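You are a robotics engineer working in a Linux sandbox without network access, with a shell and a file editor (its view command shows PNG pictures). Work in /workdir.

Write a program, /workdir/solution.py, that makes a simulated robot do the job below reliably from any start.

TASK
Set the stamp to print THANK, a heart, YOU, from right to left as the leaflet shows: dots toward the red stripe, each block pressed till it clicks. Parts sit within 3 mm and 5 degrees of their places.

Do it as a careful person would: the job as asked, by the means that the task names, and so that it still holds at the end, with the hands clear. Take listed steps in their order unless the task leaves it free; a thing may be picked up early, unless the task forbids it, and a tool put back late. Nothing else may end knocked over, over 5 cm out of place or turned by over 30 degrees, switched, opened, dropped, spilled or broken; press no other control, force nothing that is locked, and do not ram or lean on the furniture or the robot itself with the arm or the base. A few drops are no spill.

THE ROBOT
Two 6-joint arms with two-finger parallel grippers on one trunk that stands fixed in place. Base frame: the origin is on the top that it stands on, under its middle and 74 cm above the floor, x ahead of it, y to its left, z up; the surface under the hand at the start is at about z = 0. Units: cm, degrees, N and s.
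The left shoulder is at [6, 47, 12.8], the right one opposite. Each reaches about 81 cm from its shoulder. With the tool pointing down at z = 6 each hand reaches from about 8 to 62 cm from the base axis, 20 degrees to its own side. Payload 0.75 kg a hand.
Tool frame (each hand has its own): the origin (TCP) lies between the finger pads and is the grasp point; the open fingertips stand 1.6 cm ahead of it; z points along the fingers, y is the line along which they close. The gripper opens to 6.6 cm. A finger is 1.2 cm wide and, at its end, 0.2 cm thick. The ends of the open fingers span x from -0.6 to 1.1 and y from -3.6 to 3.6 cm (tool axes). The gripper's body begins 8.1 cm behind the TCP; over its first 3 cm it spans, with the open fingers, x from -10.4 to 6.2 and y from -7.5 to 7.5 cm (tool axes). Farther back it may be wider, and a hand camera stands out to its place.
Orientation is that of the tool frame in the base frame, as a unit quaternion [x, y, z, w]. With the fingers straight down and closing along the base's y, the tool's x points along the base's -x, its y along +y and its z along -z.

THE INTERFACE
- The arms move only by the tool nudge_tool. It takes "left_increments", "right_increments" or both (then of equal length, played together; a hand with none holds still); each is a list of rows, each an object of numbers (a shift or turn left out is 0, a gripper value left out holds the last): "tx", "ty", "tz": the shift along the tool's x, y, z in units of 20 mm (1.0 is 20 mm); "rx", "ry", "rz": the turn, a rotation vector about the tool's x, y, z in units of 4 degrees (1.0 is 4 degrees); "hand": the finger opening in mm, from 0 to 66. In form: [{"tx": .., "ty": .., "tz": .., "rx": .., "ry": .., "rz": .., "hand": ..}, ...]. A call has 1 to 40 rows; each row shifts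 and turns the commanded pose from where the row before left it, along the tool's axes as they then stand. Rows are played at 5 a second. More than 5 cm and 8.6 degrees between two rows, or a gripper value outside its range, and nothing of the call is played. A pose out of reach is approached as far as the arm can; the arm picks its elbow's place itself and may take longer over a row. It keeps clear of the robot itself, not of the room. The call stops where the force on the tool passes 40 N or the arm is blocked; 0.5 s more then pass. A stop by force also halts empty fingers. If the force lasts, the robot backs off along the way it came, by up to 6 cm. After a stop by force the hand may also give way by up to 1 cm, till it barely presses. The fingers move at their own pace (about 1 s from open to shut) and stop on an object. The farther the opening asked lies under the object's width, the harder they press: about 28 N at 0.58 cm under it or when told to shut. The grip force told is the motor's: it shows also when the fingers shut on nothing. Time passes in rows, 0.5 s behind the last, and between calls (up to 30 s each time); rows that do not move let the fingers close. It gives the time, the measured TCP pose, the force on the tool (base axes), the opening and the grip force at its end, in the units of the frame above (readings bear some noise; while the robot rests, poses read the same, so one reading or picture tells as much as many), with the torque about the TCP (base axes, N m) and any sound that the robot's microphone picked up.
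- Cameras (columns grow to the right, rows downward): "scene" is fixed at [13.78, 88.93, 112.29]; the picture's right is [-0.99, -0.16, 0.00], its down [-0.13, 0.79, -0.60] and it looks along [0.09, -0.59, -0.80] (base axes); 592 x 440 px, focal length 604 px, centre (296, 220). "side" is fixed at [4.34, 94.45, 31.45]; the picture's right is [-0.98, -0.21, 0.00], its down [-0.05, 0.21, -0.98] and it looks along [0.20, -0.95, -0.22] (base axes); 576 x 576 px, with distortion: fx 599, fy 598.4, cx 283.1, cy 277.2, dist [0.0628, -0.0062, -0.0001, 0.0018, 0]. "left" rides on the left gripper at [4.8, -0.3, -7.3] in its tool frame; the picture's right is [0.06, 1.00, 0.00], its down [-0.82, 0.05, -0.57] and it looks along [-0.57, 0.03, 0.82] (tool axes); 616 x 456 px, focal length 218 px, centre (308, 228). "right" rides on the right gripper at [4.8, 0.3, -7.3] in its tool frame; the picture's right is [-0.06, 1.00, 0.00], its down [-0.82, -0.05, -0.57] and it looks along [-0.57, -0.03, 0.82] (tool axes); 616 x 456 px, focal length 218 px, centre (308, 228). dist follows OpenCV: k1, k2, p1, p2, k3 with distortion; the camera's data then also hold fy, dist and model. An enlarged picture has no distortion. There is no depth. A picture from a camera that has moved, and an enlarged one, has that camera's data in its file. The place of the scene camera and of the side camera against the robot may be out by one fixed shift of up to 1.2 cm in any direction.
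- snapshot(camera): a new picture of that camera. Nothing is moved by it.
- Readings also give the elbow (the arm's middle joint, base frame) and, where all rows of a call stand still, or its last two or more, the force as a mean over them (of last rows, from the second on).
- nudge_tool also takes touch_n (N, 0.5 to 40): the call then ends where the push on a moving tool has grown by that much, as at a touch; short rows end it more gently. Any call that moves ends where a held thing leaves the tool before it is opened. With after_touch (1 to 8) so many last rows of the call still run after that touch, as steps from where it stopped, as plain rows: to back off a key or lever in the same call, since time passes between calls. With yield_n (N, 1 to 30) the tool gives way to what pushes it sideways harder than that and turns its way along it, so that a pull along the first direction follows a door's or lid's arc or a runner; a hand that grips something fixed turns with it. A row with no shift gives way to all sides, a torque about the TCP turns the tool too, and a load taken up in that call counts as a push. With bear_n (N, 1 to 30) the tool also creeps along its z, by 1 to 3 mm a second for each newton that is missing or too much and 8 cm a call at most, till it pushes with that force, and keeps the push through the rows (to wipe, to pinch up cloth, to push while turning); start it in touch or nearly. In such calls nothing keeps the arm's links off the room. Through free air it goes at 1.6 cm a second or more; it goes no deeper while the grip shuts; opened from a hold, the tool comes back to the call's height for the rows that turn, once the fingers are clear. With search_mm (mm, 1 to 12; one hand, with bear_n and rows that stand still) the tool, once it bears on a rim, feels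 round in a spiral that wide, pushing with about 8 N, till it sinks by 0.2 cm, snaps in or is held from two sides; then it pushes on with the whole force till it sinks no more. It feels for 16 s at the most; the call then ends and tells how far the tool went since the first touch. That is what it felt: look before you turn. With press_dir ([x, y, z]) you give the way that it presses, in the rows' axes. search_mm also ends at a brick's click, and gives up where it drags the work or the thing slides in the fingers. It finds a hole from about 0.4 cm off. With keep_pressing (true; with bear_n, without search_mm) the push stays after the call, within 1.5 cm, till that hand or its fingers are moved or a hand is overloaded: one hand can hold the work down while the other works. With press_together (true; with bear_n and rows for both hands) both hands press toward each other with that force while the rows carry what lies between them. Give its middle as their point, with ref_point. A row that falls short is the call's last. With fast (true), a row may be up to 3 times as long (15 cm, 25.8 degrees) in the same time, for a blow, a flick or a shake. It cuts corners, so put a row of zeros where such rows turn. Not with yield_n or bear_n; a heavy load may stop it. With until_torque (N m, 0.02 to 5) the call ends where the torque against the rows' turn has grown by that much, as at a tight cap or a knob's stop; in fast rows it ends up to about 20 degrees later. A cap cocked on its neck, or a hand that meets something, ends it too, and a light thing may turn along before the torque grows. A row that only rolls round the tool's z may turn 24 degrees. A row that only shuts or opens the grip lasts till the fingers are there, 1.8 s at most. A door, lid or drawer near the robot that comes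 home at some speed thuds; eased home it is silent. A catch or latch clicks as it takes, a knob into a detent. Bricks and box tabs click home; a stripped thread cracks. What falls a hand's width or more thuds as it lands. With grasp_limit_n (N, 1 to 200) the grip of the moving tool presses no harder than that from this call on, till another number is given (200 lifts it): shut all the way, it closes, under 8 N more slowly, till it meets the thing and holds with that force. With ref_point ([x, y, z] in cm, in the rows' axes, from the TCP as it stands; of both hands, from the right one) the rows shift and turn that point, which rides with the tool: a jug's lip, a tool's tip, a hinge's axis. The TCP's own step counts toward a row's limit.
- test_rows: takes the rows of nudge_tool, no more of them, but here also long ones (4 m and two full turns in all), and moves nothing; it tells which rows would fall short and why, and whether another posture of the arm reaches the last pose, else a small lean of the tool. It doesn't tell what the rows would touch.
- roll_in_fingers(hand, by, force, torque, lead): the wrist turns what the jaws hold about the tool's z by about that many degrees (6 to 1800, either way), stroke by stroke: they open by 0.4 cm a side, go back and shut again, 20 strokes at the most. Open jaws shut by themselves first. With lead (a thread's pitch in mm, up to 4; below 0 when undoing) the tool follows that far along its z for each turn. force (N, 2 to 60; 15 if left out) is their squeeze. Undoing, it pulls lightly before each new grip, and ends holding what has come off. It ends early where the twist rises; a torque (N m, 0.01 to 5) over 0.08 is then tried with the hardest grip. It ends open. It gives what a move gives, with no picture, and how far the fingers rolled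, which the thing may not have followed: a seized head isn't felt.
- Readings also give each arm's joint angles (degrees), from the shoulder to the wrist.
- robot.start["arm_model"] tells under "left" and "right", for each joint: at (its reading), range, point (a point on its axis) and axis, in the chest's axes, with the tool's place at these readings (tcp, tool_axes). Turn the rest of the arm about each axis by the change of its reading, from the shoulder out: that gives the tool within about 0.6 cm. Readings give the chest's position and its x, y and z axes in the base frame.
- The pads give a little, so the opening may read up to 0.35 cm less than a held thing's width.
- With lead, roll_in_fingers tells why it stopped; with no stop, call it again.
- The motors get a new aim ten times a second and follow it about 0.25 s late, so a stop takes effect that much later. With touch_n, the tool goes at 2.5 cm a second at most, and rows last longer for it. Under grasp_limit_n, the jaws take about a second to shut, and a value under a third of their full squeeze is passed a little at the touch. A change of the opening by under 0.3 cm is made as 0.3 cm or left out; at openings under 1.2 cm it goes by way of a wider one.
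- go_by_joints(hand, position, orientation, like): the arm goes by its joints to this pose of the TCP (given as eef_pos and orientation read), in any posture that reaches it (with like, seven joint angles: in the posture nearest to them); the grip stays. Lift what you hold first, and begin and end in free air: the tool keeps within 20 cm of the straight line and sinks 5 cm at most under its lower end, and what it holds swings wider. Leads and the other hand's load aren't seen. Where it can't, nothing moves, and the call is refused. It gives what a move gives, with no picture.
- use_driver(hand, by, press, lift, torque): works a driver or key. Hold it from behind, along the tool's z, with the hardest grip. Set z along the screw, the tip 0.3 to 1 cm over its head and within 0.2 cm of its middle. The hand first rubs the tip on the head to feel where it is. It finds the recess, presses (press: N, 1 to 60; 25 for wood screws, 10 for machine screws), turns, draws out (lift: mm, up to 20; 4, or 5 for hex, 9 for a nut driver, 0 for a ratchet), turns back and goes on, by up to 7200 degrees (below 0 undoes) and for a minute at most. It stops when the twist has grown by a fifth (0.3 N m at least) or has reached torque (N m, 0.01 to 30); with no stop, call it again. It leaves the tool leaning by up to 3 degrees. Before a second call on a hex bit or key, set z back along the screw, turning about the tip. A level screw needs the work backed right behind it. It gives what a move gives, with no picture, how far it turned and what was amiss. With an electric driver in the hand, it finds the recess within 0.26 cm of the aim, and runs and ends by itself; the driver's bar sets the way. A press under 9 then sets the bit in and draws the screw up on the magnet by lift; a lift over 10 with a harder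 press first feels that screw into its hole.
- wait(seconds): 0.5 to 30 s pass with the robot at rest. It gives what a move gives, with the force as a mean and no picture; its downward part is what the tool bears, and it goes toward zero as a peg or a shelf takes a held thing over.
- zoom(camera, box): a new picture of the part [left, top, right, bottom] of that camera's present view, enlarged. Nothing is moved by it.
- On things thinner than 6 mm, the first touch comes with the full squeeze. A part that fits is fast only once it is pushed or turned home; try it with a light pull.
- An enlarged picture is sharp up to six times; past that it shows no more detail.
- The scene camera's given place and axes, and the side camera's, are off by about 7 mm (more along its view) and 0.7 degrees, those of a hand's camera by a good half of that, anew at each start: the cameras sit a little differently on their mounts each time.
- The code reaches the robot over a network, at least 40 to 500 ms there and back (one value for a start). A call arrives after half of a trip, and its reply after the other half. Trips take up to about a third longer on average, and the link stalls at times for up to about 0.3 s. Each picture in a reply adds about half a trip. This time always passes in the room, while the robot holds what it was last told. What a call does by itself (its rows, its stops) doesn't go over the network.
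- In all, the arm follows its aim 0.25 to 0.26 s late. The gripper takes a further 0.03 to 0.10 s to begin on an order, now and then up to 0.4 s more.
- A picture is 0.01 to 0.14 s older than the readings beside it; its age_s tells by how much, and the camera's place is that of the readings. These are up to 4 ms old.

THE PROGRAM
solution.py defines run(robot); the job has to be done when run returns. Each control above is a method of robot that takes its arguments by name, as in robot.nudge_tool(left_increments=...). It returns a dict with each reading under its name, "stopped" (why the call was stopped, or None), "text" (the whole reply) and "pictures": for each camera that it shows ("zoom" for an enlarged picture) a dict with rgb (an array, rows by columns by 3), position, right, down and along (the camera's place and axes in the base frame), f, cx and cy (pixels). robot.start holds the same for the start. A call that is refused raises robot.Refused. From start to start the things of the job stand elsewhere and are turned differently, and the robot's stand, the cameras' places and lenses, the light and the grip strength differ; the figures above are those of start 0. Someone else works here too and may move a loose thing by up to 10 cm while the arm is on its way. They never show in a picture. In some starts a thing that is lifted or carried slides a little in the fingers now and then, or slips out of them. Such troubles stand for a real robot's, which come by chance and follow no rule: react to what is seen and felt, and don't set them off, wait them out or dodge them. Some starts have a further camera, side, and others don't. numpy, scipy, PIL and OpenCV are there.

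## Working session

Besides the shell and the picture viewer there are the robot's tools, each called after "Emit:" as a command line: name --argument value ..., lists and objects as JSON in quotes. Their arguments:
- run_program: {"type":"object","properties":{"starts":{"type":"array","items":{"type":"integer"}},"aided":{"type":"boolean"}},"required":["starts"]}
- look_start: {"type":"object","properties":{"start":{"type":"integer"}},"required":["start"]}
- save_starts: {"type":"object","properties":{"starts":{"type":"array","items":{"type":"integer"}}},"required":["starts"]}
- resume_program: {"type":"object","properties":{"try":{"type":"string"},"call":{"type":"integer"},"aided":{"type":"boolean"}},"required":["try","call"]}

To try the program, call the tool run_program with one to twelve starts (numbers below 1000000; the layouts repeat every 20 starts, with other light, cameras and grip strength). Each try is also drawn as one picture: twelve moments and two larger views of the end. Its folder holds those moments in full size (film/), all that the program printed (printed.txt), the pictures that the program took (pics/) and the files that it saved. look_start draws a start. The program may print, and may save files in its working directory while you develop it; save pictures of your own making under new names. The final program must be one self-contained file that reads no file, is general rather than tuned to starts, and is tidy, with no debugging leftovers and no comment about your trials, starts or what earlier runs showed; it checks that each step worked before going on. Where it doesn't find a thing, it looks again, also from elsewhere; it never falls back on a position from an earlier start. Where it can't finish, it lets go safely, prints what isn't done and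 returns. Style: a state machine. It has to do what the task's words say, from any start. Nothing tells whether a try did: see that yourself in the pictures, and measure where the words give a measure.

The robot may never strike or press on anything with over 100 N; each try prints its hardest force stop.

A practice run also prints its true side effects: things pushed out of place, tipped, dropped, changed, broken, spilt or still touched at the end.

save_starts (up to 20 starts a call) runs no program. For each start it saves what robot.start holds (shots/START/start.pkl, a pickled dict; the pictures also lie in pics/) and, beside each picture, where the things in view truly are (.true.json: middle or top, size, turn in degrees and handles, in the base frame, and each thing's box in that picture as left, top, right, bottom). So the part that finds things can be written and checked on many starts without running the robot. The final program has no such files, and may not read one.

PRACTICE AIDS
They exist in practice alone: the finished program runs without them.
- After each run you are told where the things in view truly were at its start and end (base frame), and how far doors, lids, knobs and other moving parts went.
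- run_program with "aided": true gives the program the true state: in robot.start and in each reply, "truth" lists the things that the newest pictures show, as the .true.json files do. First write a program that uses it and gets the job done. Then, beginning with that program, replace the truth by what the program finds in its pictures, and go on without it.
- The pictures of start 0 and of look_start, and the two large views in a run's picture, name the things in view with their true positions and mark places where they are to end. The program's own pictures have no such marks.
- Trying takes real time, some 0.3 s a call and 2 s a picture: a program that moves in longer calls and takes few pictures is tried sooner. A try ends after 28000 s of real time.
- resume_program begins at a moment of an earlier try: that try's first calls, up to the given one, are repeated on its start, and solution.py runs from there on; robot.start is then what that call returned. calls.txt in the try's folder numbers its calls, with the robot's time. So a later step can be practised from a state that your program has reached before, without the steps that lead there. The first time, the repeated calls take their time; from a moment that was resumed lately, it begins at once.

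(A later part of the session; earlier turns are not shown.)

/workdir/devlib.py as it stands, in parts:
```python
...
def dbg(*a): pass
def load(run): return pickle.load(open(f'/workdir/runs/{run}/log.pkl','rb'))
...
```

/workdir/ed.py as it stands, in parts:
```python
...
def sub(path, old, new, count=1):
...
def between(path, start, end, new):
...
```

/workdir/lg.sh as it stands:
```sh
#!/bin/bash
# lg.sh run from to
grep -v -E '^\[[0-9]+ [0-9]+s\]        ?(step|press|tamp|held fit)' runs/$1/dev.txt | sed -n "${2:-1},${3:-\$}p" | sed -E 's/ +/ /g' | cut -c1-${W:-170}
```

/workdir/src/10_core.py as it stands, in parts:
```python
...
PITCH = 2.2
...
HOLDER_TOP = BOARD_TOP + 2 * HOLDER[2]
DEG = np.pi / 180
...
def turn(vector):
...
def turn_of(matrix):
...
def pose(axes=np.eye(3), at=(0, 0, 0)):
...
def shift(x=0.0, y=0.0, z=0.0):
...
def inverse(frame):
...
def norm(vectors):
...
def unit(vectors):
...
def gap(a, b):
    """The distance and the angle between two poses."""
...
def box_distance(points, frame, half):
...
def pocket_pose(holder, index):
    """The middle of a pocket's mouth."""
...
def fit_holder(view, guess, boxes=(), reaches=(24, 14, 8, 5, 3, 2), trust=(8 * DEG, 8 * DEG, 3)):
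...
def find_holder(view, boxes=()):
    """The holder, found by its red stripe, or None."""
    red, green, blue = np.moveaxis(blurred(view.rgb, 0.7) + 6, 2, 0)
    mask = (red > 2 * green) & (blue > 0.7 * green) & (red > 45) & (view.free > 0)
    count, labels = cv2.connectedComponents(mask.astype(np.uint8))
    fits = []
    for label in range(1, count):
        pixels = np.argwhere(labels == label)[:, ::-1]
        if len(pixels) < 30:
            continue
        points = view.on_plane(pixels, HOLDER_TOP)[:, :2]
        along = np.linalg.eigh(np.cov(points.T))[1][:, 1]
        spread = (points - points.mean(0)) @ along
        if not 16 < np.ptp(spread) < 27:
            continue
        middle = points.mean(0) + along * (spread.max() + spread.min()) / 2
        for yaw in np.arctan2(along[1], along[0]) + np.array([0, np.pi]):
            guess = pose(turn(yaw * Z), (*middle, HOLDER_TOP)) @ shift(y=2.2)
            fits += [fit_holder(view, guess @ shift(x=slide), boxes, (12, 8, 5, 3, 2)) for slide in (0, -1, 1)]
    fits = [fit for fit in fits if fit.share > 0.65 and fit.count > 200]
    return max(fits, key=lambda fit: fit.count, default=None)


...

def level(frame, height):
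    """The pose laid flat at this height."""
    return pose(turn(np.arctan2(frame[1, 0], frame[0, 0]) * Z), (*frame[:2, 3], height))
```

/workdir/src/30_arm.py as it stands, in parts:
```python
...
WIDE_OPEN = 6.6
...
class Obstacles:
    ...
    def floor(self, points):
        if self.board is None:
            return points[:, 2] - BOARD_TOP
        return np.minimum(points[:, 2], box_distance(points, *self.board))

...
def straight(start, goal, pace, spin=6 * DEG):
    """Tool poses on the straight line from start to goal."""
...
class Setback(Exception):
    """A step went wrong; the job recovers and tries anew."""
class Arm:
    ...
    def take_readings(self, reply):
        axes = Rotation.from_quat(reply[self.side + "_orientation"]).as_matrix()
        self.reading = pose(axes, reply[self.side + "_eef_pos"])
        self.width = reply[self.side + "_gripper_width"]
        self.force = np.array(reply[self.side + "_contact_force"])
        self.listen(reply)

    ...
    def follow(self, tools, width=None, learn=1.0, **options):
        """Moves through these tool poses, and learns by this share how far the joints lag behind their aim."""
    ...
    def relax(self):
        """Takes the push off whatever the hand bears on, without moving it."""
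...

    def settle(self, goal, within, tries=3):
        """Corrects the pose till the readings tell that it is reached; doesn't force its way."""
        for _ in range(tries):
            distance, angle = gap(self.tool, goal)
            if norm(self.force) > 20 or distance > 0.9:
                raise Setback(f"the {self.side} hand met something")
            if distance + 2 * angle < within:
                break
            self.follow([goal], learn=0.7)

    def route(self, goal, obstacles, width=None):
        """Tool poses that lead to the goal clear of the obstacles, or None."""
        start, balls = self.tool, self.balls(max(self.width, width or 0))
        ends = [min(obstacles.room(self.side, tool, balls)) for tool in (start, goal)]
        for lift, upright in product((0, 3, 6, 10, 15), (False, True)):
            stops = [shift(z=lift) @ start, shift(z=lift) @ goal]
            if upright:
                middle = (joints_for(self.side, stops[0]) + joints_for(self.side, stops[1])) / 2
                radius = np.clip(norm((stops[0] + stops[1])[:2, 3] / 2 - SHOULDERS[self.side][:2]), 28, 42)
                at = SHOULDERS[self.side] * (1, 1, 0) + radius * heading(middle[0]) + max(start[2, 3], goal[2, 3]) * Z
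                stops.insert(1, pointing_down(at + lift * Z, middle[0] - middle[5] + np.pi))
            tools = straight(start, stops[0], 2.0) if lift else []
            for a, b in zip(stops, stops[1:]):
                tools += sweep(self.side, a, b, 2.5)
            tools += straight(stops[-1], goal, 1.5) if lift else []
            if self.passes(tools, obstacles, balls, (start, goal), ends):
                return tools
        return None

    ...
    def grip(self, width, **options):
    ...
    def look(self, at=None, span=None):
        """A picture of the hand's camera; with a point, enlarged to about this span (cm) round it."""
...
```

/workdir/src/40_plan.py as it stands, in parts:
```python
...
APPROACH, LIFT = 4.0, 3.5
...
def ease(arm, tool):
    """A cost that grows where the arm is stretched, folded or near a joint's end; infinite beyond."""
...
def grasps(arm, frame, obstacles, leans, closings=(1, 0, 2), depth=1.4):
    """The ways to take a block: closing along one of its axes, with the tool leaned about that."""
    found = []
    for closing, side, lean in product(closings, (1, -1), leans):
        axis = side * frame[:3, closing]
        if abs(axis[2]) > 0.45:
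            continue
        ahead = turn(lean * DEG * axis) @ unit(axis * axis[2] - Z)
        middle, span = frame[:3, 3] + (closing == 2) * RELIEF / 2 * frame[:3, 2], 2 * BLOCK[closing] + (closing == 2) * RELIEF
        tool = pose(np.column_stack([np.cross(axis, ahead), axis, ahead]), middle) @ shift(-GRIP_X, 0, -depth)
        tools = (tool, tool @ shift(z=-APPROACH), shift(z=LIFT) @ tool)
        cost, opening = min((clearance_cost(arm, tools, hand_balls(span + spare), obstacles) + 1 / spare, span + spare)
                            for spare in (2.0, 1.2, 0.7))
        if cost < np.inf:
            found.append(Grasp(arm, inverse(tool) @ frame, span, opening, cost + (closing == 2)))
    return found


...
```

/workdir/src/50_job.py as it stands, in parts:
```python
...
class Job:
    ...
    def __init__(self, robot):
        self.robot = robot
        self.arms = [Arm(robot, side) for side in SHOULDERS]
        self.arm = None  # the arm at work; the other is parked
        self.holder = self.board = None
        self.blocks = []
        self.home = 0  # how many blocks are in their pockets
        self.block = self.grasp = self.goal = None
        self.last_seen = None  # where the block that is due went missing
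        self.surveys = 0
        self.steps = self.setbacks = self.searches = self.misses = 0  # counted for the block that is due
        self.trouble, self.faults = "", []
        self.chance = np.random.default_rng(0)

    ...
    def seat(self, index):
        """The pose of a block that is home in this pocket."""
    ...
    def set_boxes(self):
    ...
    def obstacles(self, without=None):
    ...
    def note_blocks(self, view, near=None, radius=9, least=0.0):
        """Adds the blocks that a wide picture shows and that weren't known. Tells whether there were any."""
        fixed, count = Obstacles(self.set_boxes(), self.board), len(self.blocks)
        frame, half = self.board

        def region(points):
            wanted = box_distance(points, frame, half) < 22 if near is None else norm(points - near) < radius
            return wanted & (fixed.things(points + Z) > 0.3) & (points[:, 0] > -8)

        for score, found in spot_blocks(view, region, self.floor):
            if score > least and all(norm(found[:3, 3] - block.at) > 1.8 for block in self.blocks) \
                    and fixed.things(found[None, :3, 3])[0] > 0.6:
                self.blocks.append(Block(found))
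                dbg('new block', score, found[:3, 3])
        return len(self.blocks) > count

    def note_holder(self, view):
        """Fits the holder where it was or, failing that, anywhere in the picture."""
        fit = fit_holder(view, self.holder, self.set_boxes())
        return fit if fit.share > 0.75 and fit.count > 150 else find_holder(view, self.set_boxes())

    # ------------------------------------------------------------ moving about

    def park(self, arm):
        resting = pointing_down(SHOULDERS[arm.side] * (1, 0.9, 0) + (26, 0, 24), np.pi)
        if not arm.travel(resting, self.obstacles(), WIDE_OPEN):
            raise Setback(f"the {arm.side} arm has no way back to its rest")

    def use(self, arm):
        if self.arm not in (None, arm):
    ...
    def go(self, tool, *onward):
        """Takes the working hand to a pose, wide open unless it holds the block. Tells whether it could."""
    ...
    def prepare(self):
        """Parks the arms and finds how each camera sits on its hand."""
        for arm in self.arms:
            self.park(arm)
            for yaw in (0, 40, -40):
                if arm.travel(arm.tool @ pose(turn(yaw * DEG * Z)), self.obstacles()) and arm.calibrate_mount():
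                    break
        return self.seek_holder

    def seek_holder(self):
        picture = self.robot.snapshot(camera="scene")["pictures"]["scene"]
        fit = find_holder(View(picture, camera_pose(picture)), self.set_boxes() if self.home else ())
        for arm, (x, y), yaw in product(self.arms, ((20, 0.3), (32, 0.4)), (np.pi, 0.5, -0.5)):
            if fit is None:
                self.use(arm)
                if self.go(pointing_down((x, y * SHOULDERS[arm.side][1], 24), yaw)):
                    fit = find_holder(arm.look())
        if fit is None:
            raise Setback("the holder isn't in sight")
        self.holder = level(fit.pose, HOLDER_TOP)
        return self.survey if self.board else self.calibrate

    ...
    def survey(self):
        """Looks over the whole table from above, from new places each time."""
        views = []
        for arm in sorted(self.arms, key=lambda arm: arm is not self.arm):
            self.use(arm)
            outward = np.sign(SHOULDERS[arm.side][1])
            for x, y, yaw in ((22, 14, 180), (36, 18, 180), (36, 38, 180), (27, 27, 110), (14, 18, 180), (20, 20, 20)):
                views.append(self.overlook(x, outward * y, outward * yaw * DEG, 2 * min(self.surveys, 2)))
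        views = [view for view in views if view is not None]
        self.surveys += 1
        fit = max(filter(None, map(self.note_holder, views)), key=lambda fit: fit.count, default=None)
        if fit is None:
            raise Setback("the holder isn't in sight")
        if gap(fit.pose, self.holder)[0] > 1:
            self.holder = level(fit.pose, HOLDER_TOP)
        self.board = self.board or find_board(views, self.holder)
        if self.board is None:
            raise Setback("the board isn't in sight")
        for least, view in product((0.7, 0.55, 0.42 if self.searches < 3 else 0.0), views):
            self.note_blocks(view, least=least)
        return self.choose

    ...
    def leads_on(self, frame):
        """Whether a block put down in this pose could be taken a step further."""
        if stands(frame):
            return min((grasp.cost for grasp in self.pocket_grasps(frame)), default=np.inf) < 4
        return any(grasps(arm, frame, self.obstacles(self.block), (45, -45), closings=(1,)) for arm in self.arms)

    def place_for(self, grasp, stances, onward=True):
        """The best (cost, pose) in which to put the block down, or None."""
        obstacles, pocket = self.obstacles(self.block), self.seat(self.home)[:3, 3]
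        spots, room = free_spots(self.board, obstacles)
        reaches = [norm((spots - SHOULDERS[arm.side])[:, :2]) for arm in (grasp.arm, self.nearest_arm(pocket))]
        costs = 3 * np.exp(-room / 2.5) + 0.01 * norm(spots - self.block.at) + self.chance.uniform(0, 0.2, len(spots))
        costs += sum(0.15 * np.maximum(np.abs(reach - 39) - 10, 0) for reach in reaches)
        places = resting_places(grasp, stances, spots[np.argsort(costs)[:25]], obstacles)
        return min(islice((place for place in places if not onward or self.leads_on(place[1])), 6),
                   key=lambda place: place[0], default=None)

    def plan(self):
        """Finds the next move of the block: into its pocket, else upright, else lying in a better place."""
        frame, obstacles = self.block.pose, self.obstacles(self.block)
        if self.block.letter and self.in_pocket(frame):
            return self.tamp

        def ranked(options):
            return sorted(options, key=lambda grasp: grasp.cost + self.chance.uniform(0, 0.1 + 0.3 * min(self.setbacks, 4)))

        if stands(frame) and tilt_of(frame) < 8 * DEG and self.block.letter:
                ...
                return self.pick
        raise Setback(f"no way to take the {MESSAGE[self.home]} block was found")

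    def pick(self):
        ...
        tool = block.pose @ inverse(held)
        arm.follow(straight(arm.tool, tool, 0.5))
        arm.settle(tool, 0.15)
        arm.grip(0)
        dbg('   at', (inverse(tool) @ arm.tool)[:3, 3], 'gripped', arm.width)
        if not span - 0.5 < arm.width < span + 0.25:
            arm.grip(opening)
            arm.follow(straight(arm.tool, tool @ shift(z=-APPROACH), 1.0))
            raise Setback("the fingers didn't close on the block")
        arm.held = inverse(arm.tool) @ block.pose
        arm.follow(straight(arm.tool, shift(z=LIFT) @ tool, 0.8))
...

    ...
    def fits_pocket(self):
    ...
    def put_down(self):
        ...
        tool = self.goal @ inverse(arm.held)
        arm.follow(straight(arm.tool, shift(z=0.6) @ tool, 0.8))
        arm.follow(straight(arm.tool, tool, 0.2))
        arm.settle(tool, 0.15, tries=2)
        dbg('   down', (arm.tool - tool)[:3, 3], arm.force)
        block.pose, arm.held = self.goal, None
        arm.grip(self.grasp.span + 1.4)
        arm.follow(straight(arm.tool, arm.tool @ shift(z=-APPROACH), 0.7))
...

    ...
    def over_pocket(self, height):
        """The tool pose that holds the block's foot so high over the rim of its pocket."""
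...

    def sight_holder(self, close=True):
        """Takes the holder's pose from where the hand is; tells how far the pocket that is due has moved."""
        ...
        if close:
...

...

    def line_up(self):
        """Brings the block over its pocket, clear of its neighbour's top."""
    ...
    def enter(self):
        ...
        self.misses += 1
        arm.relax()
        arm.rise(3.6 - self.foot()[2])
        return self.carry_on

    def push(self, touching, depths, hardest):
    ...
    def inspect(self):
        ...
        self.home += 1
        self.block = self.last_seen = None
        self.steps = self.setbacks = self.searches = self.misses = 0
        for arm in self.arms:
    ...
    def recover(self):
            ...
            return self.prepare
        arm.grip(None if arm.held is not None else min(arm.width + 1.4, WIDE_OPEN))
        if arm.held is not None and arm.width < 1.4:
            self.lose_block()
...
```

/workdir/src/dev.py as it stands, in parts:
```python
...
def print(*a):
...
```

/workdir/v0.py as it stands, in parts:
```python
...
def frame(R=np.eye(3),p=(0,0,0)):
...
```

```bash
cd /workdir; cat ed.py; cat > e1.py <<'E'
from ed import *
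sub(c,'''    fits = [fit for fit in fits if fit.share > 0.65 and fit.count > 200]
    return max(fits, key=lambda fit: fit.count, default=None)
''','''    return best_holder(fits, boxes)


def best_holder(fits, boxes):
    """The best of the fits that are good enough, where these boxes hide a part of the holder, or None."""
    good = [fit for fit in fits if fit.share > 0.65 and fit.count > 200 - 13 * len(boxes)]
    return max(good, key=lambda fit: fit.count, default=None)
''')
between(j,'    def note_holder(self, view):','    # ------------------------------------------------------------ moving about','''    def note_holder(self, view):
        """Fits the holder where it was, or a pocket along from there, or else anywhere in the picture."""
        boxes = self.set_boxes()
        fits = [fit_holder(view, self.holder @ shift(x=slide), boxes) for slide in (0, -PITCH, PITCH)]
        return best_holder(fits, boxes) or find_holder(view, boxes)

''')
sub(j,'''        fit = max(filter(None, map(self.note_holder, views)), key=lambda fit: fit.count, default=None)
        if fit is None:
            raise Setback("the holder isn't in sight")
        if gap(fit.pose, self.holder)[0] > 1:
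            self.holder = level(fit.pose, HOLDER_TOP)
        self.board = self.board or''','''        self.board = self.board or''')
between(j,'    def sight_holder(self, close=True):','    def line_up(self):','''    def sight_holder(self):
        """Takes the holder's exact pose from close by; tells how far the pocket that is due has moved."""
        view = self.arm.look()
        fit = fit_holder(view, level(self.holder), self.set_boxes(), (12, 8, 5, 3, 2), trust=(0.5 * DEG, 1.5 * DEG, 0.5))
        dbg('   holder', view.n, fit.pose[:3, 3], turn_of(fit.pose) / DEG, fit.share, fit.count)
        if fit.share < 0.7 or fit.count < 60:
            raise Setback("the holder isn't where it was")
        moved = gap(pocket_pose(fit.pose, self.home), pocket_pose(self.holder, self.home))[0]
        self.holder = fit.pose
        return moved

    def check_holder(self):
        """Looks at the whole holder, ends and all, so that no pocket is taken for its neighbour."""
        arm, pocket = self.arm, self.seat(self.home)
        toward = unit(self.holder[:3, 3] - pocket[:3, 3]) * min(gap(self.holder, pocket)[0], 4)
        tools = [shift(*toward) @ self.over_pocket(height) @ pose(turn(yaw * DEG * Z))
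                 for height, yaw in product((6.5, 9), (75, -75, 110, -110))]
        for tool in sorted(tools, key=lambda tool: ease(arm, tool) + 0.2 * tool[2, 3])[:5]:
            fit = self.note_holder(arm.look()) if self.go(tool) else None
            if fit is not None:
                dbg('   overview', fit.pose[:3, 3], turn_of(fit.pose) / DEG, fit.share, fit.count)
                if gap(level(fit.pose), self.holder)[0] > 0.6 or gap(level(fit.pose), level(self.holder))[1] > 2 * DEG:
                    self.holder = level(fit.pose)
                return self.line_up if self.fits_pocket() else self.carry_on
        raise Setback("the holder isn't where it was")

''')
sub(c,'''def level(frame, height):
    """The pose laid flat at this height."""
    return pose(turn(np.arctan2(frame[1, 0], frame[0, 0]) * Z), (*frame[:2, 3], height))''','''def level(holder):
    """The holder's pose laid flat on the board."""
    return pose(turn(np.arctan2(holder[1, 0], holder[0, 0]) * Z), (*holder[:2, 3], HOLDER_TOP))''')
s=open(j).read().replace('level(fit.pose, HOLDER_TOP)','level(fit.pose)'); open(j,'w').write(s)
between(a,'    def settle(self, goal','    def route(self','''    def creep(self, goal, pace):
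        """Goes to the goal in short steps, each corrected by the one before. Tells how far short a touch left it."""
        for index, tool in enumerate([goal] * 2 + straight(self.tool, goal, pace)[::-1]):
            pass

''')
between(a,'    def creep(self, goal','    def route(self','''    def creep(self, goal, pace):
        """Goes to the goal in short steps, each corrected by the one before, or till it touches something.

        Tells how far from the goal it has ended.
        """
        for tool in straight(self.tool, goal, pace) + [goal]:
            self.follow([tool], learn=0.5)
            dbg('      creep', 10 * (inverse(tool) @ self.tool)[:3, 3], self.force)
            if self.force[2] > 11 or norm(self.force) > 30:
                self.relax()
                break
            if gap(self.tool, goal)[0] < 0.15:
                break
        return gap(self.tool, goal)[0]

''')
sub(a,'''        return np.minimum(points[:, 2], box_distance(points, *self.board))''','''        frame, half = self.board
        return np.minimum(points[:, 2], box_distance(points, frame, half + 0.8 * (X + Y)))''')
sub(p,'''for spare in (2.0, 1.2, 0.7))''','''for spare in (2.0, 1.2, 0.7) if spare > 1 or abs(lean) <= 30)''')
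sub(j,'''        arm.follow(straight(arm.tool, tool, 0.5))
        arm.settle(tool, 0.15)
        arm.grip(0)
        dbg('   at', (inverse(tool) @ arm.tool)[:3, 3], 'gripped', arm.width)
        if not span - 0.5 < arm.width < span + 0.25:
            arm.grip(opening)
            arm.follow(straight(arm.tool, tool @ shift(z=-APPROACH), 1.0))
            raise Setback("the fingers didn't close on the block")
''','''        if arm.creep(tool, 0.5) < 0.5:
            arm.grip(0)
        dbg('   at', (inverse(tool) @ arm.tool)[:3, 3], 'gripped', arm.width)
        if not span - 0.5 < arm.width < span + 0.25:
            arm.barred.append(tool)
            arm.grip(opening)
            arm.follow(straight(arm.tool, tool @ shift(z=-APPROACH), 1.0))
            raise Setback("the fingers didn't close on the block")
''')
sub(j,'''        arm.follow(straight(arm.tool, shift(z=0.6) @ tool, 0.8))
        arm.follow(straight(arm.tool, tool, 0.2))
        arm.settle(tool, 0.15, tries=2)
        dbg('   down', (arm.tool - tool)[:3, 3], arm.force)
        block.pose, arm.held = self.goal, None
''','''        self.used_places.append(self.goal)
        arm.follow(straight(arm.tool, shift(z=1.0) @ tool, 0.8))
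        if arm.creep(tool, 0.3) > 0.7:
            self.goal = None
            raise Setback("the block met something on its way down")
        dbg('   down', (arm.tool - tool)[:3, 3], arm.force)
        block.pose, arm.held = self.goal, None
''')
sub(j,'''        return any(grasps(arm, frame, self.obstacles(self.block), (45, -45), closings=(1,)) for arm in self.arms)
''','''        return any(grasp.cost < 2.5 and grasp.held[2, 2] < 0 for arm in self.arms
                   for grasp in grasps(arm, frame, self.obstacles(self.block), (45, -45), closings=(1,)))
''')
sub(j,'''        costs += sum(0.15 *''','''        costs += sum(norm(spots - used[:3, 3]) < 4 for used in self.used_places)
        costs += sum(0.15 *''')
sub(j,'''        self.surveys = 0
''','''        self.used_places = []  # where it has been put down so far
        self.surveys = 0
''')
sub(j,'''        self.block = self.last_seen = None
''','''        self.block, self.last_seen, self.used_places = None, None, []
''')
sub(j,'''        raise Setback(f"no way to take the''','''        for arm in self.arms:
            arm.barred = []
        raise Setback(f"no way to take the''')
sub(j,'''        arm.grip(None if arm.held is not None else min(arm.width + 1.4, WIDE_OPEN))
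''','''        arm.relax()
        if arm.held is None and arm.squeezes:
            arm.grip(min(arm.width + 1.4, WIDE_OPEN))
''')
sub(a,'''        self.force = np.array(reply''','''        self.squeezes = reply[self.side + "_gripper_force"] > 8
        self.force = np.array(reply''')
E
python3 e1.py; grep -n "settle" src/*.py; python3 - <<'E'
from devlib import *
L=load('012_start2')
import collections
print(sorted(set((round(r['left_gripper_width'],1),round(r['left_gripper_force'])) for n,k,r in L['calls'] if 'left_gripper_force' in r)))
E
cat steps.py
```

```text
c,b,a,p,j=['src/10_core.py','src/20_blocks.py','src/30_arm.py','src/40_plan.py','src/50_job.py']
def sub(path, old, new, count=1):
    s=open(path).read(); assert s.count(old)>=1, (path, old); open(path,'w').write(s.replace(old,new) if count==0 else s.replace(old,new,count))
def between(path, start, end, new):
    s=open(path).read(); i=s.index(start); k=s.index(end,i+len(start)) if end else len(s); open(path,'w').write(s[:i]+new+s[k:])
[(2.3, 32), (2.3, 33), (2.3, 34), (3.6, 0), (3.8, 0), (4.4, 0), (6.6, 0)]
import sys,re,numpy as np
np.set_printoptions(precision=1,suppress=True,linewidth=200)
for run in sys.argv[1:]:
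    rows=[];letter=None
    for l in open(f'/workdir/runs/{run}/dev.txt'):
        t=l.split('] ',1)[-1].split()
        if t[:1]==['pick']: letter=t[1]+' '+t[2][0]
        if t[:1]==['step']: rows.append([float(x) for x in re.findall(r'-?\d+\.?\d*',l.split('step')[1])])
        if 'MISS' in l or ('==' in l and 'press' in l):
            r=np.array(rows); k=np.argmin(np.abs(r[:,0]-.35))
            print(run[4:],letter,'MISS' if 'MISS' in l else 'in  ',' '.join(f'{x[1]:4.1f},{x[2]:4.1f},{x[3]:4.1f}|{x[6]:2.0f} ' for x in r[max(k-1,0):]))
        if '==' in l and 'enter' in l: rows=[]
```

```bash
cd /workdir; cat > e2.py <<'E'
from ed import *
sub(j,'''        if arm.held is None and arm.squeezes:
            arm.grip(min(arm.width + 1.4, WIDE_OPEN))
''','')
sub(a,'''        self.squeezes = reply[self.side + "_gripper_force"] > 8
''','')
E
python3 e2.py; python3 steps.py $(cd runs; ls -d 012*) > /tmp/steps.txt; grep -c "in  " /tmp/steps.txt; grep MISS /tmp/steps.txt | cut -c1-150; grep "in  " /tmp/steps.txt | awk 'NR%6==0' | cut -c1-150; grep -h "final" runs/012_start{2,7,10}/dev.txt | cut -c1-70 | head -30
```

```text
93
start0 N l MISS -2.0, 0.5, 5.8|-1   0.0, 1.0, 4.3| 3   1.4, 0.7, 0.1| 4   1.0, 0.1,-1.7| 5   0.8, 0.2,-2.1| 8   0.9, 0.2,-2.2|11 
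start1 H r MISS  0.1, 0.2, 8.0| 2  -0.3, 0.1, 5.0| 4   0.6,-0.2, 0.8| 6   0.4,-0.2, 0.7|12   0.2,-0.2, 0.6|14  -0.1,-0.1, 0.5|16 
start1 H r MISS -0.1,-2.0, 5.1|-2  -0.2,-1.2, 4.5|-1   0.4,-0.6, 0.8| 3   0.4,-0.6, 0.6| 8   0.2,-0.7, 0.5|12  -0.1,-0.5, 0.4|14 
start10 A l MISS  0.6,-0.7,26.9| 0   2.0, 0.1,25.4| 4 
start10 A l MISS -1.5, 0.5, 6.8|-2  -0.6, 0.9, 4.0| 1   0.4, 2.2, 1.2| 3   0.4, 2.2,-0.0| 9   0.6, 2.2,-0.2|10   0.7, 2.3,-0.2|11 
start11 N l MISS -1.4, 1.9, 7.3|-2  -1.4, 0.6, 1.9| 1   1.9, 1.0, 1.7|-0   2.4, 0.3,-0.7| 3   2.4, 0.3,-0.7| 7   2.4, 0.3,-0.7| 6 
start11 Y l MISS -1.4,-0.1, 6.7| 2   0.3, 0.5, 2.6| 2   1.1, 1.3, 1.6| 3   1.2, 0.7,-1.4| 5   1.1, 0.6,-1.6| 8   1.1, 0.6,-1.7| 8 
start12 K l MISS  0.5, 0.5, 7.5| 1   0.4,-0.4, 3.8| 3   0.8,-0.1, 1.3| 4   1.1,-0.1,-1.0| 4   1.0,-0.0,-1.2| 6   0.6, 0.1,-1.9| 8 
start2 heart l MISS  0.0, 0.4, 7.9| 3  -0.6, 0.2, 3.3| 4  -0.9, 0.7, 0.0| 5  -0.7, 0.6,-0.2|12  -0.4, 0.6,-0.3|12  -0.3, 0.5,-0.3|13 
start4 O r MISS -0.2, 0.6, 6.6| 4   0.4, 0.7, 5.2| 1  -0.6, 1.0, 0.7| 4  -0.6, 0.9, 0.7|10  -0.7, 1.0, 0.6|11  -0.9, 1.0, 0.6|11 
start6 H r MISS -1.5, 0.6,21.6| 2  -0.7, 0.3,18.2| 4 
start6 A r MISS  2.6, 0.3, 5.9|-1  -0.7,-0.6, 3.5| 1  -1.2, 0.0, 0.7| 3  -0.3, 0.5,-1.1| 6  -0.3, 0.5,-1.4|13  -0.3, 0.4,-1.5|13 
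start6 A r MISS  0.1,-0.1, 6.4| 1  -0.3, 0.5, 3.7| 4  -0.5, 0.5,-0.2| 5  -0.5, 0.5,-0.4|11  -0.5, 0.5,-0.5|13  -0.6, 0.4,-0.7|14 
start6 N l MISS -0.9,-0.6, 6.3|-1  -0.8, 0.4, 2.3|-2   2.3, 0.5, 1.8| 1   2.4, 0.1,-0.1| 6   2.4, 0.1,-0.1|10   2.5, 0.2,-0.1|11 
start6 heart l MISS -2.9, 0.6, 5.5|-2  -0.7, 0.3, 1.9|-2   1.6, 0.9, 0.6| 4   1.2, 1.0,-1.0| 8   1.2, 1.0,-1.1|10   1.3, 0.9,-1.2| 8 
start7 A r MISS  1.2, 0.2, 6.6|-0  -0.4, 0.4, 4.4| 3  -0.4,-1.1, 0.5| 4  -0.4,-1.1, 0.4|11  -0.9,-0.9,-0.0|14  -1.2,-0.8,-0.1|16 
start0 heart l in   -0.1, 0.0, 7.8| 4  -0.1, 0.8, 3.9| 3   0.1, 0.9, 0.5| 3   0.3, 0.7,-3.9| 3 
start1 N l in    0.0, 0.6, 7.5| 2   0.7, 0.6, 3.8| 3  -0.1, 0.5, 0.8| 2  -0.1,-0.2,-3.4| 3 
start10 H r in    1.5,-0.9, 4.6|-0  -1.6, 0.6, 4.2| 1  -1.0, 0.2, 0.4| 3   0.2,-0.4,-3.0| 3 
start10 O l in    0.5,-1.1, 5.7|-1   1.0,-0.7, 3.9|-1  -0.0, 0.1, 1.4| 4   0.6, 0.2,-1.1| 5   0.1, 0.3,-4.5| 3 
start11 K l in   -0.1, 0.0, 5.7| 2  -0.7,-0.2, 4.0| 2   0.1,-0.7, 0.1| 3   0.4,-0.2,-4.0| 2 
start12 A r in    0.6, 1.2, 7.5| 3  -0.6,-0.8, 3.1| 2  -0.2, 0.2, 0.3| 2  -0.2, 0.2,-4.2| 1 
start2 H r in    0.1,-0.4, 4.3|-0   0.8, 0.1, 2.5|-1   0.6, 0.8,-0.3| 1   0.3,-0.2,-2.6| 3 
start2 O l in   -1.4,-0.3, 6.5| 1   1.4, 1.4, 4.3| 2  -0.5,-0.7, 0.3| 4   0.6,-0.0,-2.8| 2 
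start4 K r in   -0.6, 0.7, 6.9| 3  -0.7, 0.3, 3.9| 4  -0.1, 0.3, 0.2| 3  -0.3, 0.4,-1.2| 7   0.1, 0.4,-4.9| 3 
start5 A r in   -0.3, 0.5, 6.2| 3   0.6, 0.1, 3.6| 4   0.8,-0.3,-0.4| 1  -0.1,-0.4,-3.1| 3 
start6 T r in    0.7,-1.1, 5.9| 3   0.1, 0.0, 3.2| 3   0.9, 0.1,-1.1| 2   0.0, 0.6,-3.5| 3 
start6 Y l in    0.6,-0.6, 6.5| 2  -0.2, 0.4, 3.9| 2   0.2, 1.2, 0.2| 4   0.8, 0.3,-1.9| 8   0.6, 0.1,-4.4| 5 
start7 K r in   -0.6,-1.6, 6.3|-1  -0.5,-0.4, 3.6| 3  -0.8, 0.2, 0.5| 2  -0.8, 0.5,-2.2| 4   0.0, 0.5,-5.2| 4 
start8 H r in    1.4,-0.3, 6.0| 2  -0.3, 0.5, 2.6| 2   0.3, 0.3, 0.2| 4  -0.6,-0.0,-2.4| 4  -0.6, 0.1,-4.8| 4 
start8 O r in   -0.9,-1.1, 4.3|-1  -1.2,-0.4, 4.1|-1  -0.9, 0.2, 0.4|-0  -0.0, 0.6,-2.9| 2 
[795 1083s]    final 208 8 U [0.62 0.   0.69]
[795 1083s]    final 208 6 Y [ 0.89 -0.12  0.06]
[795 1083s]    final 208 7 O [ 0.73 -0.08  0.42]
[799 1085s]    final 210 3 None [-1.15  0.12  0.03]
[799 1085s]    final 210 4 K [-1.16  0.02 -0.12]
[799 1085s]    final 210 5 heart [-0.96  0.13  0.36]
[805 1096s]    final 212 0 T [-0.08 -0.11  0.27]
[805 1096s]    final 212 1 H [-0.04 -0.13  0.4 ]
[805 1096s]    final 212 2 A [-0.06 -0.18  0.54]
[811 1107s]    final 214 3 N [-0.59  0.1   0.3 ]
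[830 1110s]    final 226 3 N [-0.71  0.24  0.45]
[830 1110s]    final 226 4 K [-0.72  0.22  0.27]
[830 1110s]    final 226 5 heart [-0.62  0.18  0.58]
[834 1112s]    final 228 0 T [-0.03 -0.08  0.43]
[834 1112s]    final 228 1 H [-0.02 -0.05  0.3 ]
[834 1112s]    final 228 2 A [ 0.13 -0.06  0.78]
[838 1118s]    final 230 8 U [0.03 0.2  0.38]
[838 1118s]    final 230 6 Y [-0.02  0.16  0.44]
[838 1118s]    final 230 7 O [0.11 0.08 0.05]
[1021 1769s]    final 285 8 U [-0.04  0.08  0.42]
[1021 1769s]    final 285 6 Y [-0.03  0.11  0.27]
[1021 1769s]    final 285 7 O [-0.07  0.09  0.1 ]
[1025 1773s]    final 287 3 N [-0.66  0.19  0.26]
[1025 1773s]    final 287 4 K [-0.68  0.13  0.01]
[1025 1773s]    final 287 5 heart [-0.61  0.13  0.44]
[1031 1786s]    final 289 0 T [ 0.02 -0.09  0.06]
[1031 1786s]    final 289 1 H [ 0.01 -0.1   0.01]
[1031 1786s]    final 289 2 A [ 0.11 -0.1   0.4 ]
```

```bash
cd /workdir; sed -i 's/(step|press|tamp|held fit)/(step|press|tamp|held fit|creep)/' lg.sh; python3 build.py; cat > summ.sh <<'E'
#!/bin/bash
for d in runs/$1_start*; do echo "--- $d $(grep -c '\] pick ' $d/dev.txt) picks $(tail -1 $d/dev.txt | cut -c1-100)"; grep -E 'SETBACK|MISS|<|REFUSED|Trace|no way|tamp|let_go|== [0-9]+ search' $d/dev.txt | grep -v -E "heard: snap|None \['stops so far[^']*'\]$|< test_rows" | sed -E 's/^\[[^]]*\] *//; s/MISS.*/MISS/; s/== [0-9]+/==/' | cut -c1-${W:-150} | sort | uniq -c; done
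E
chmod +x summ.sh
```

```text
1905 lines
```

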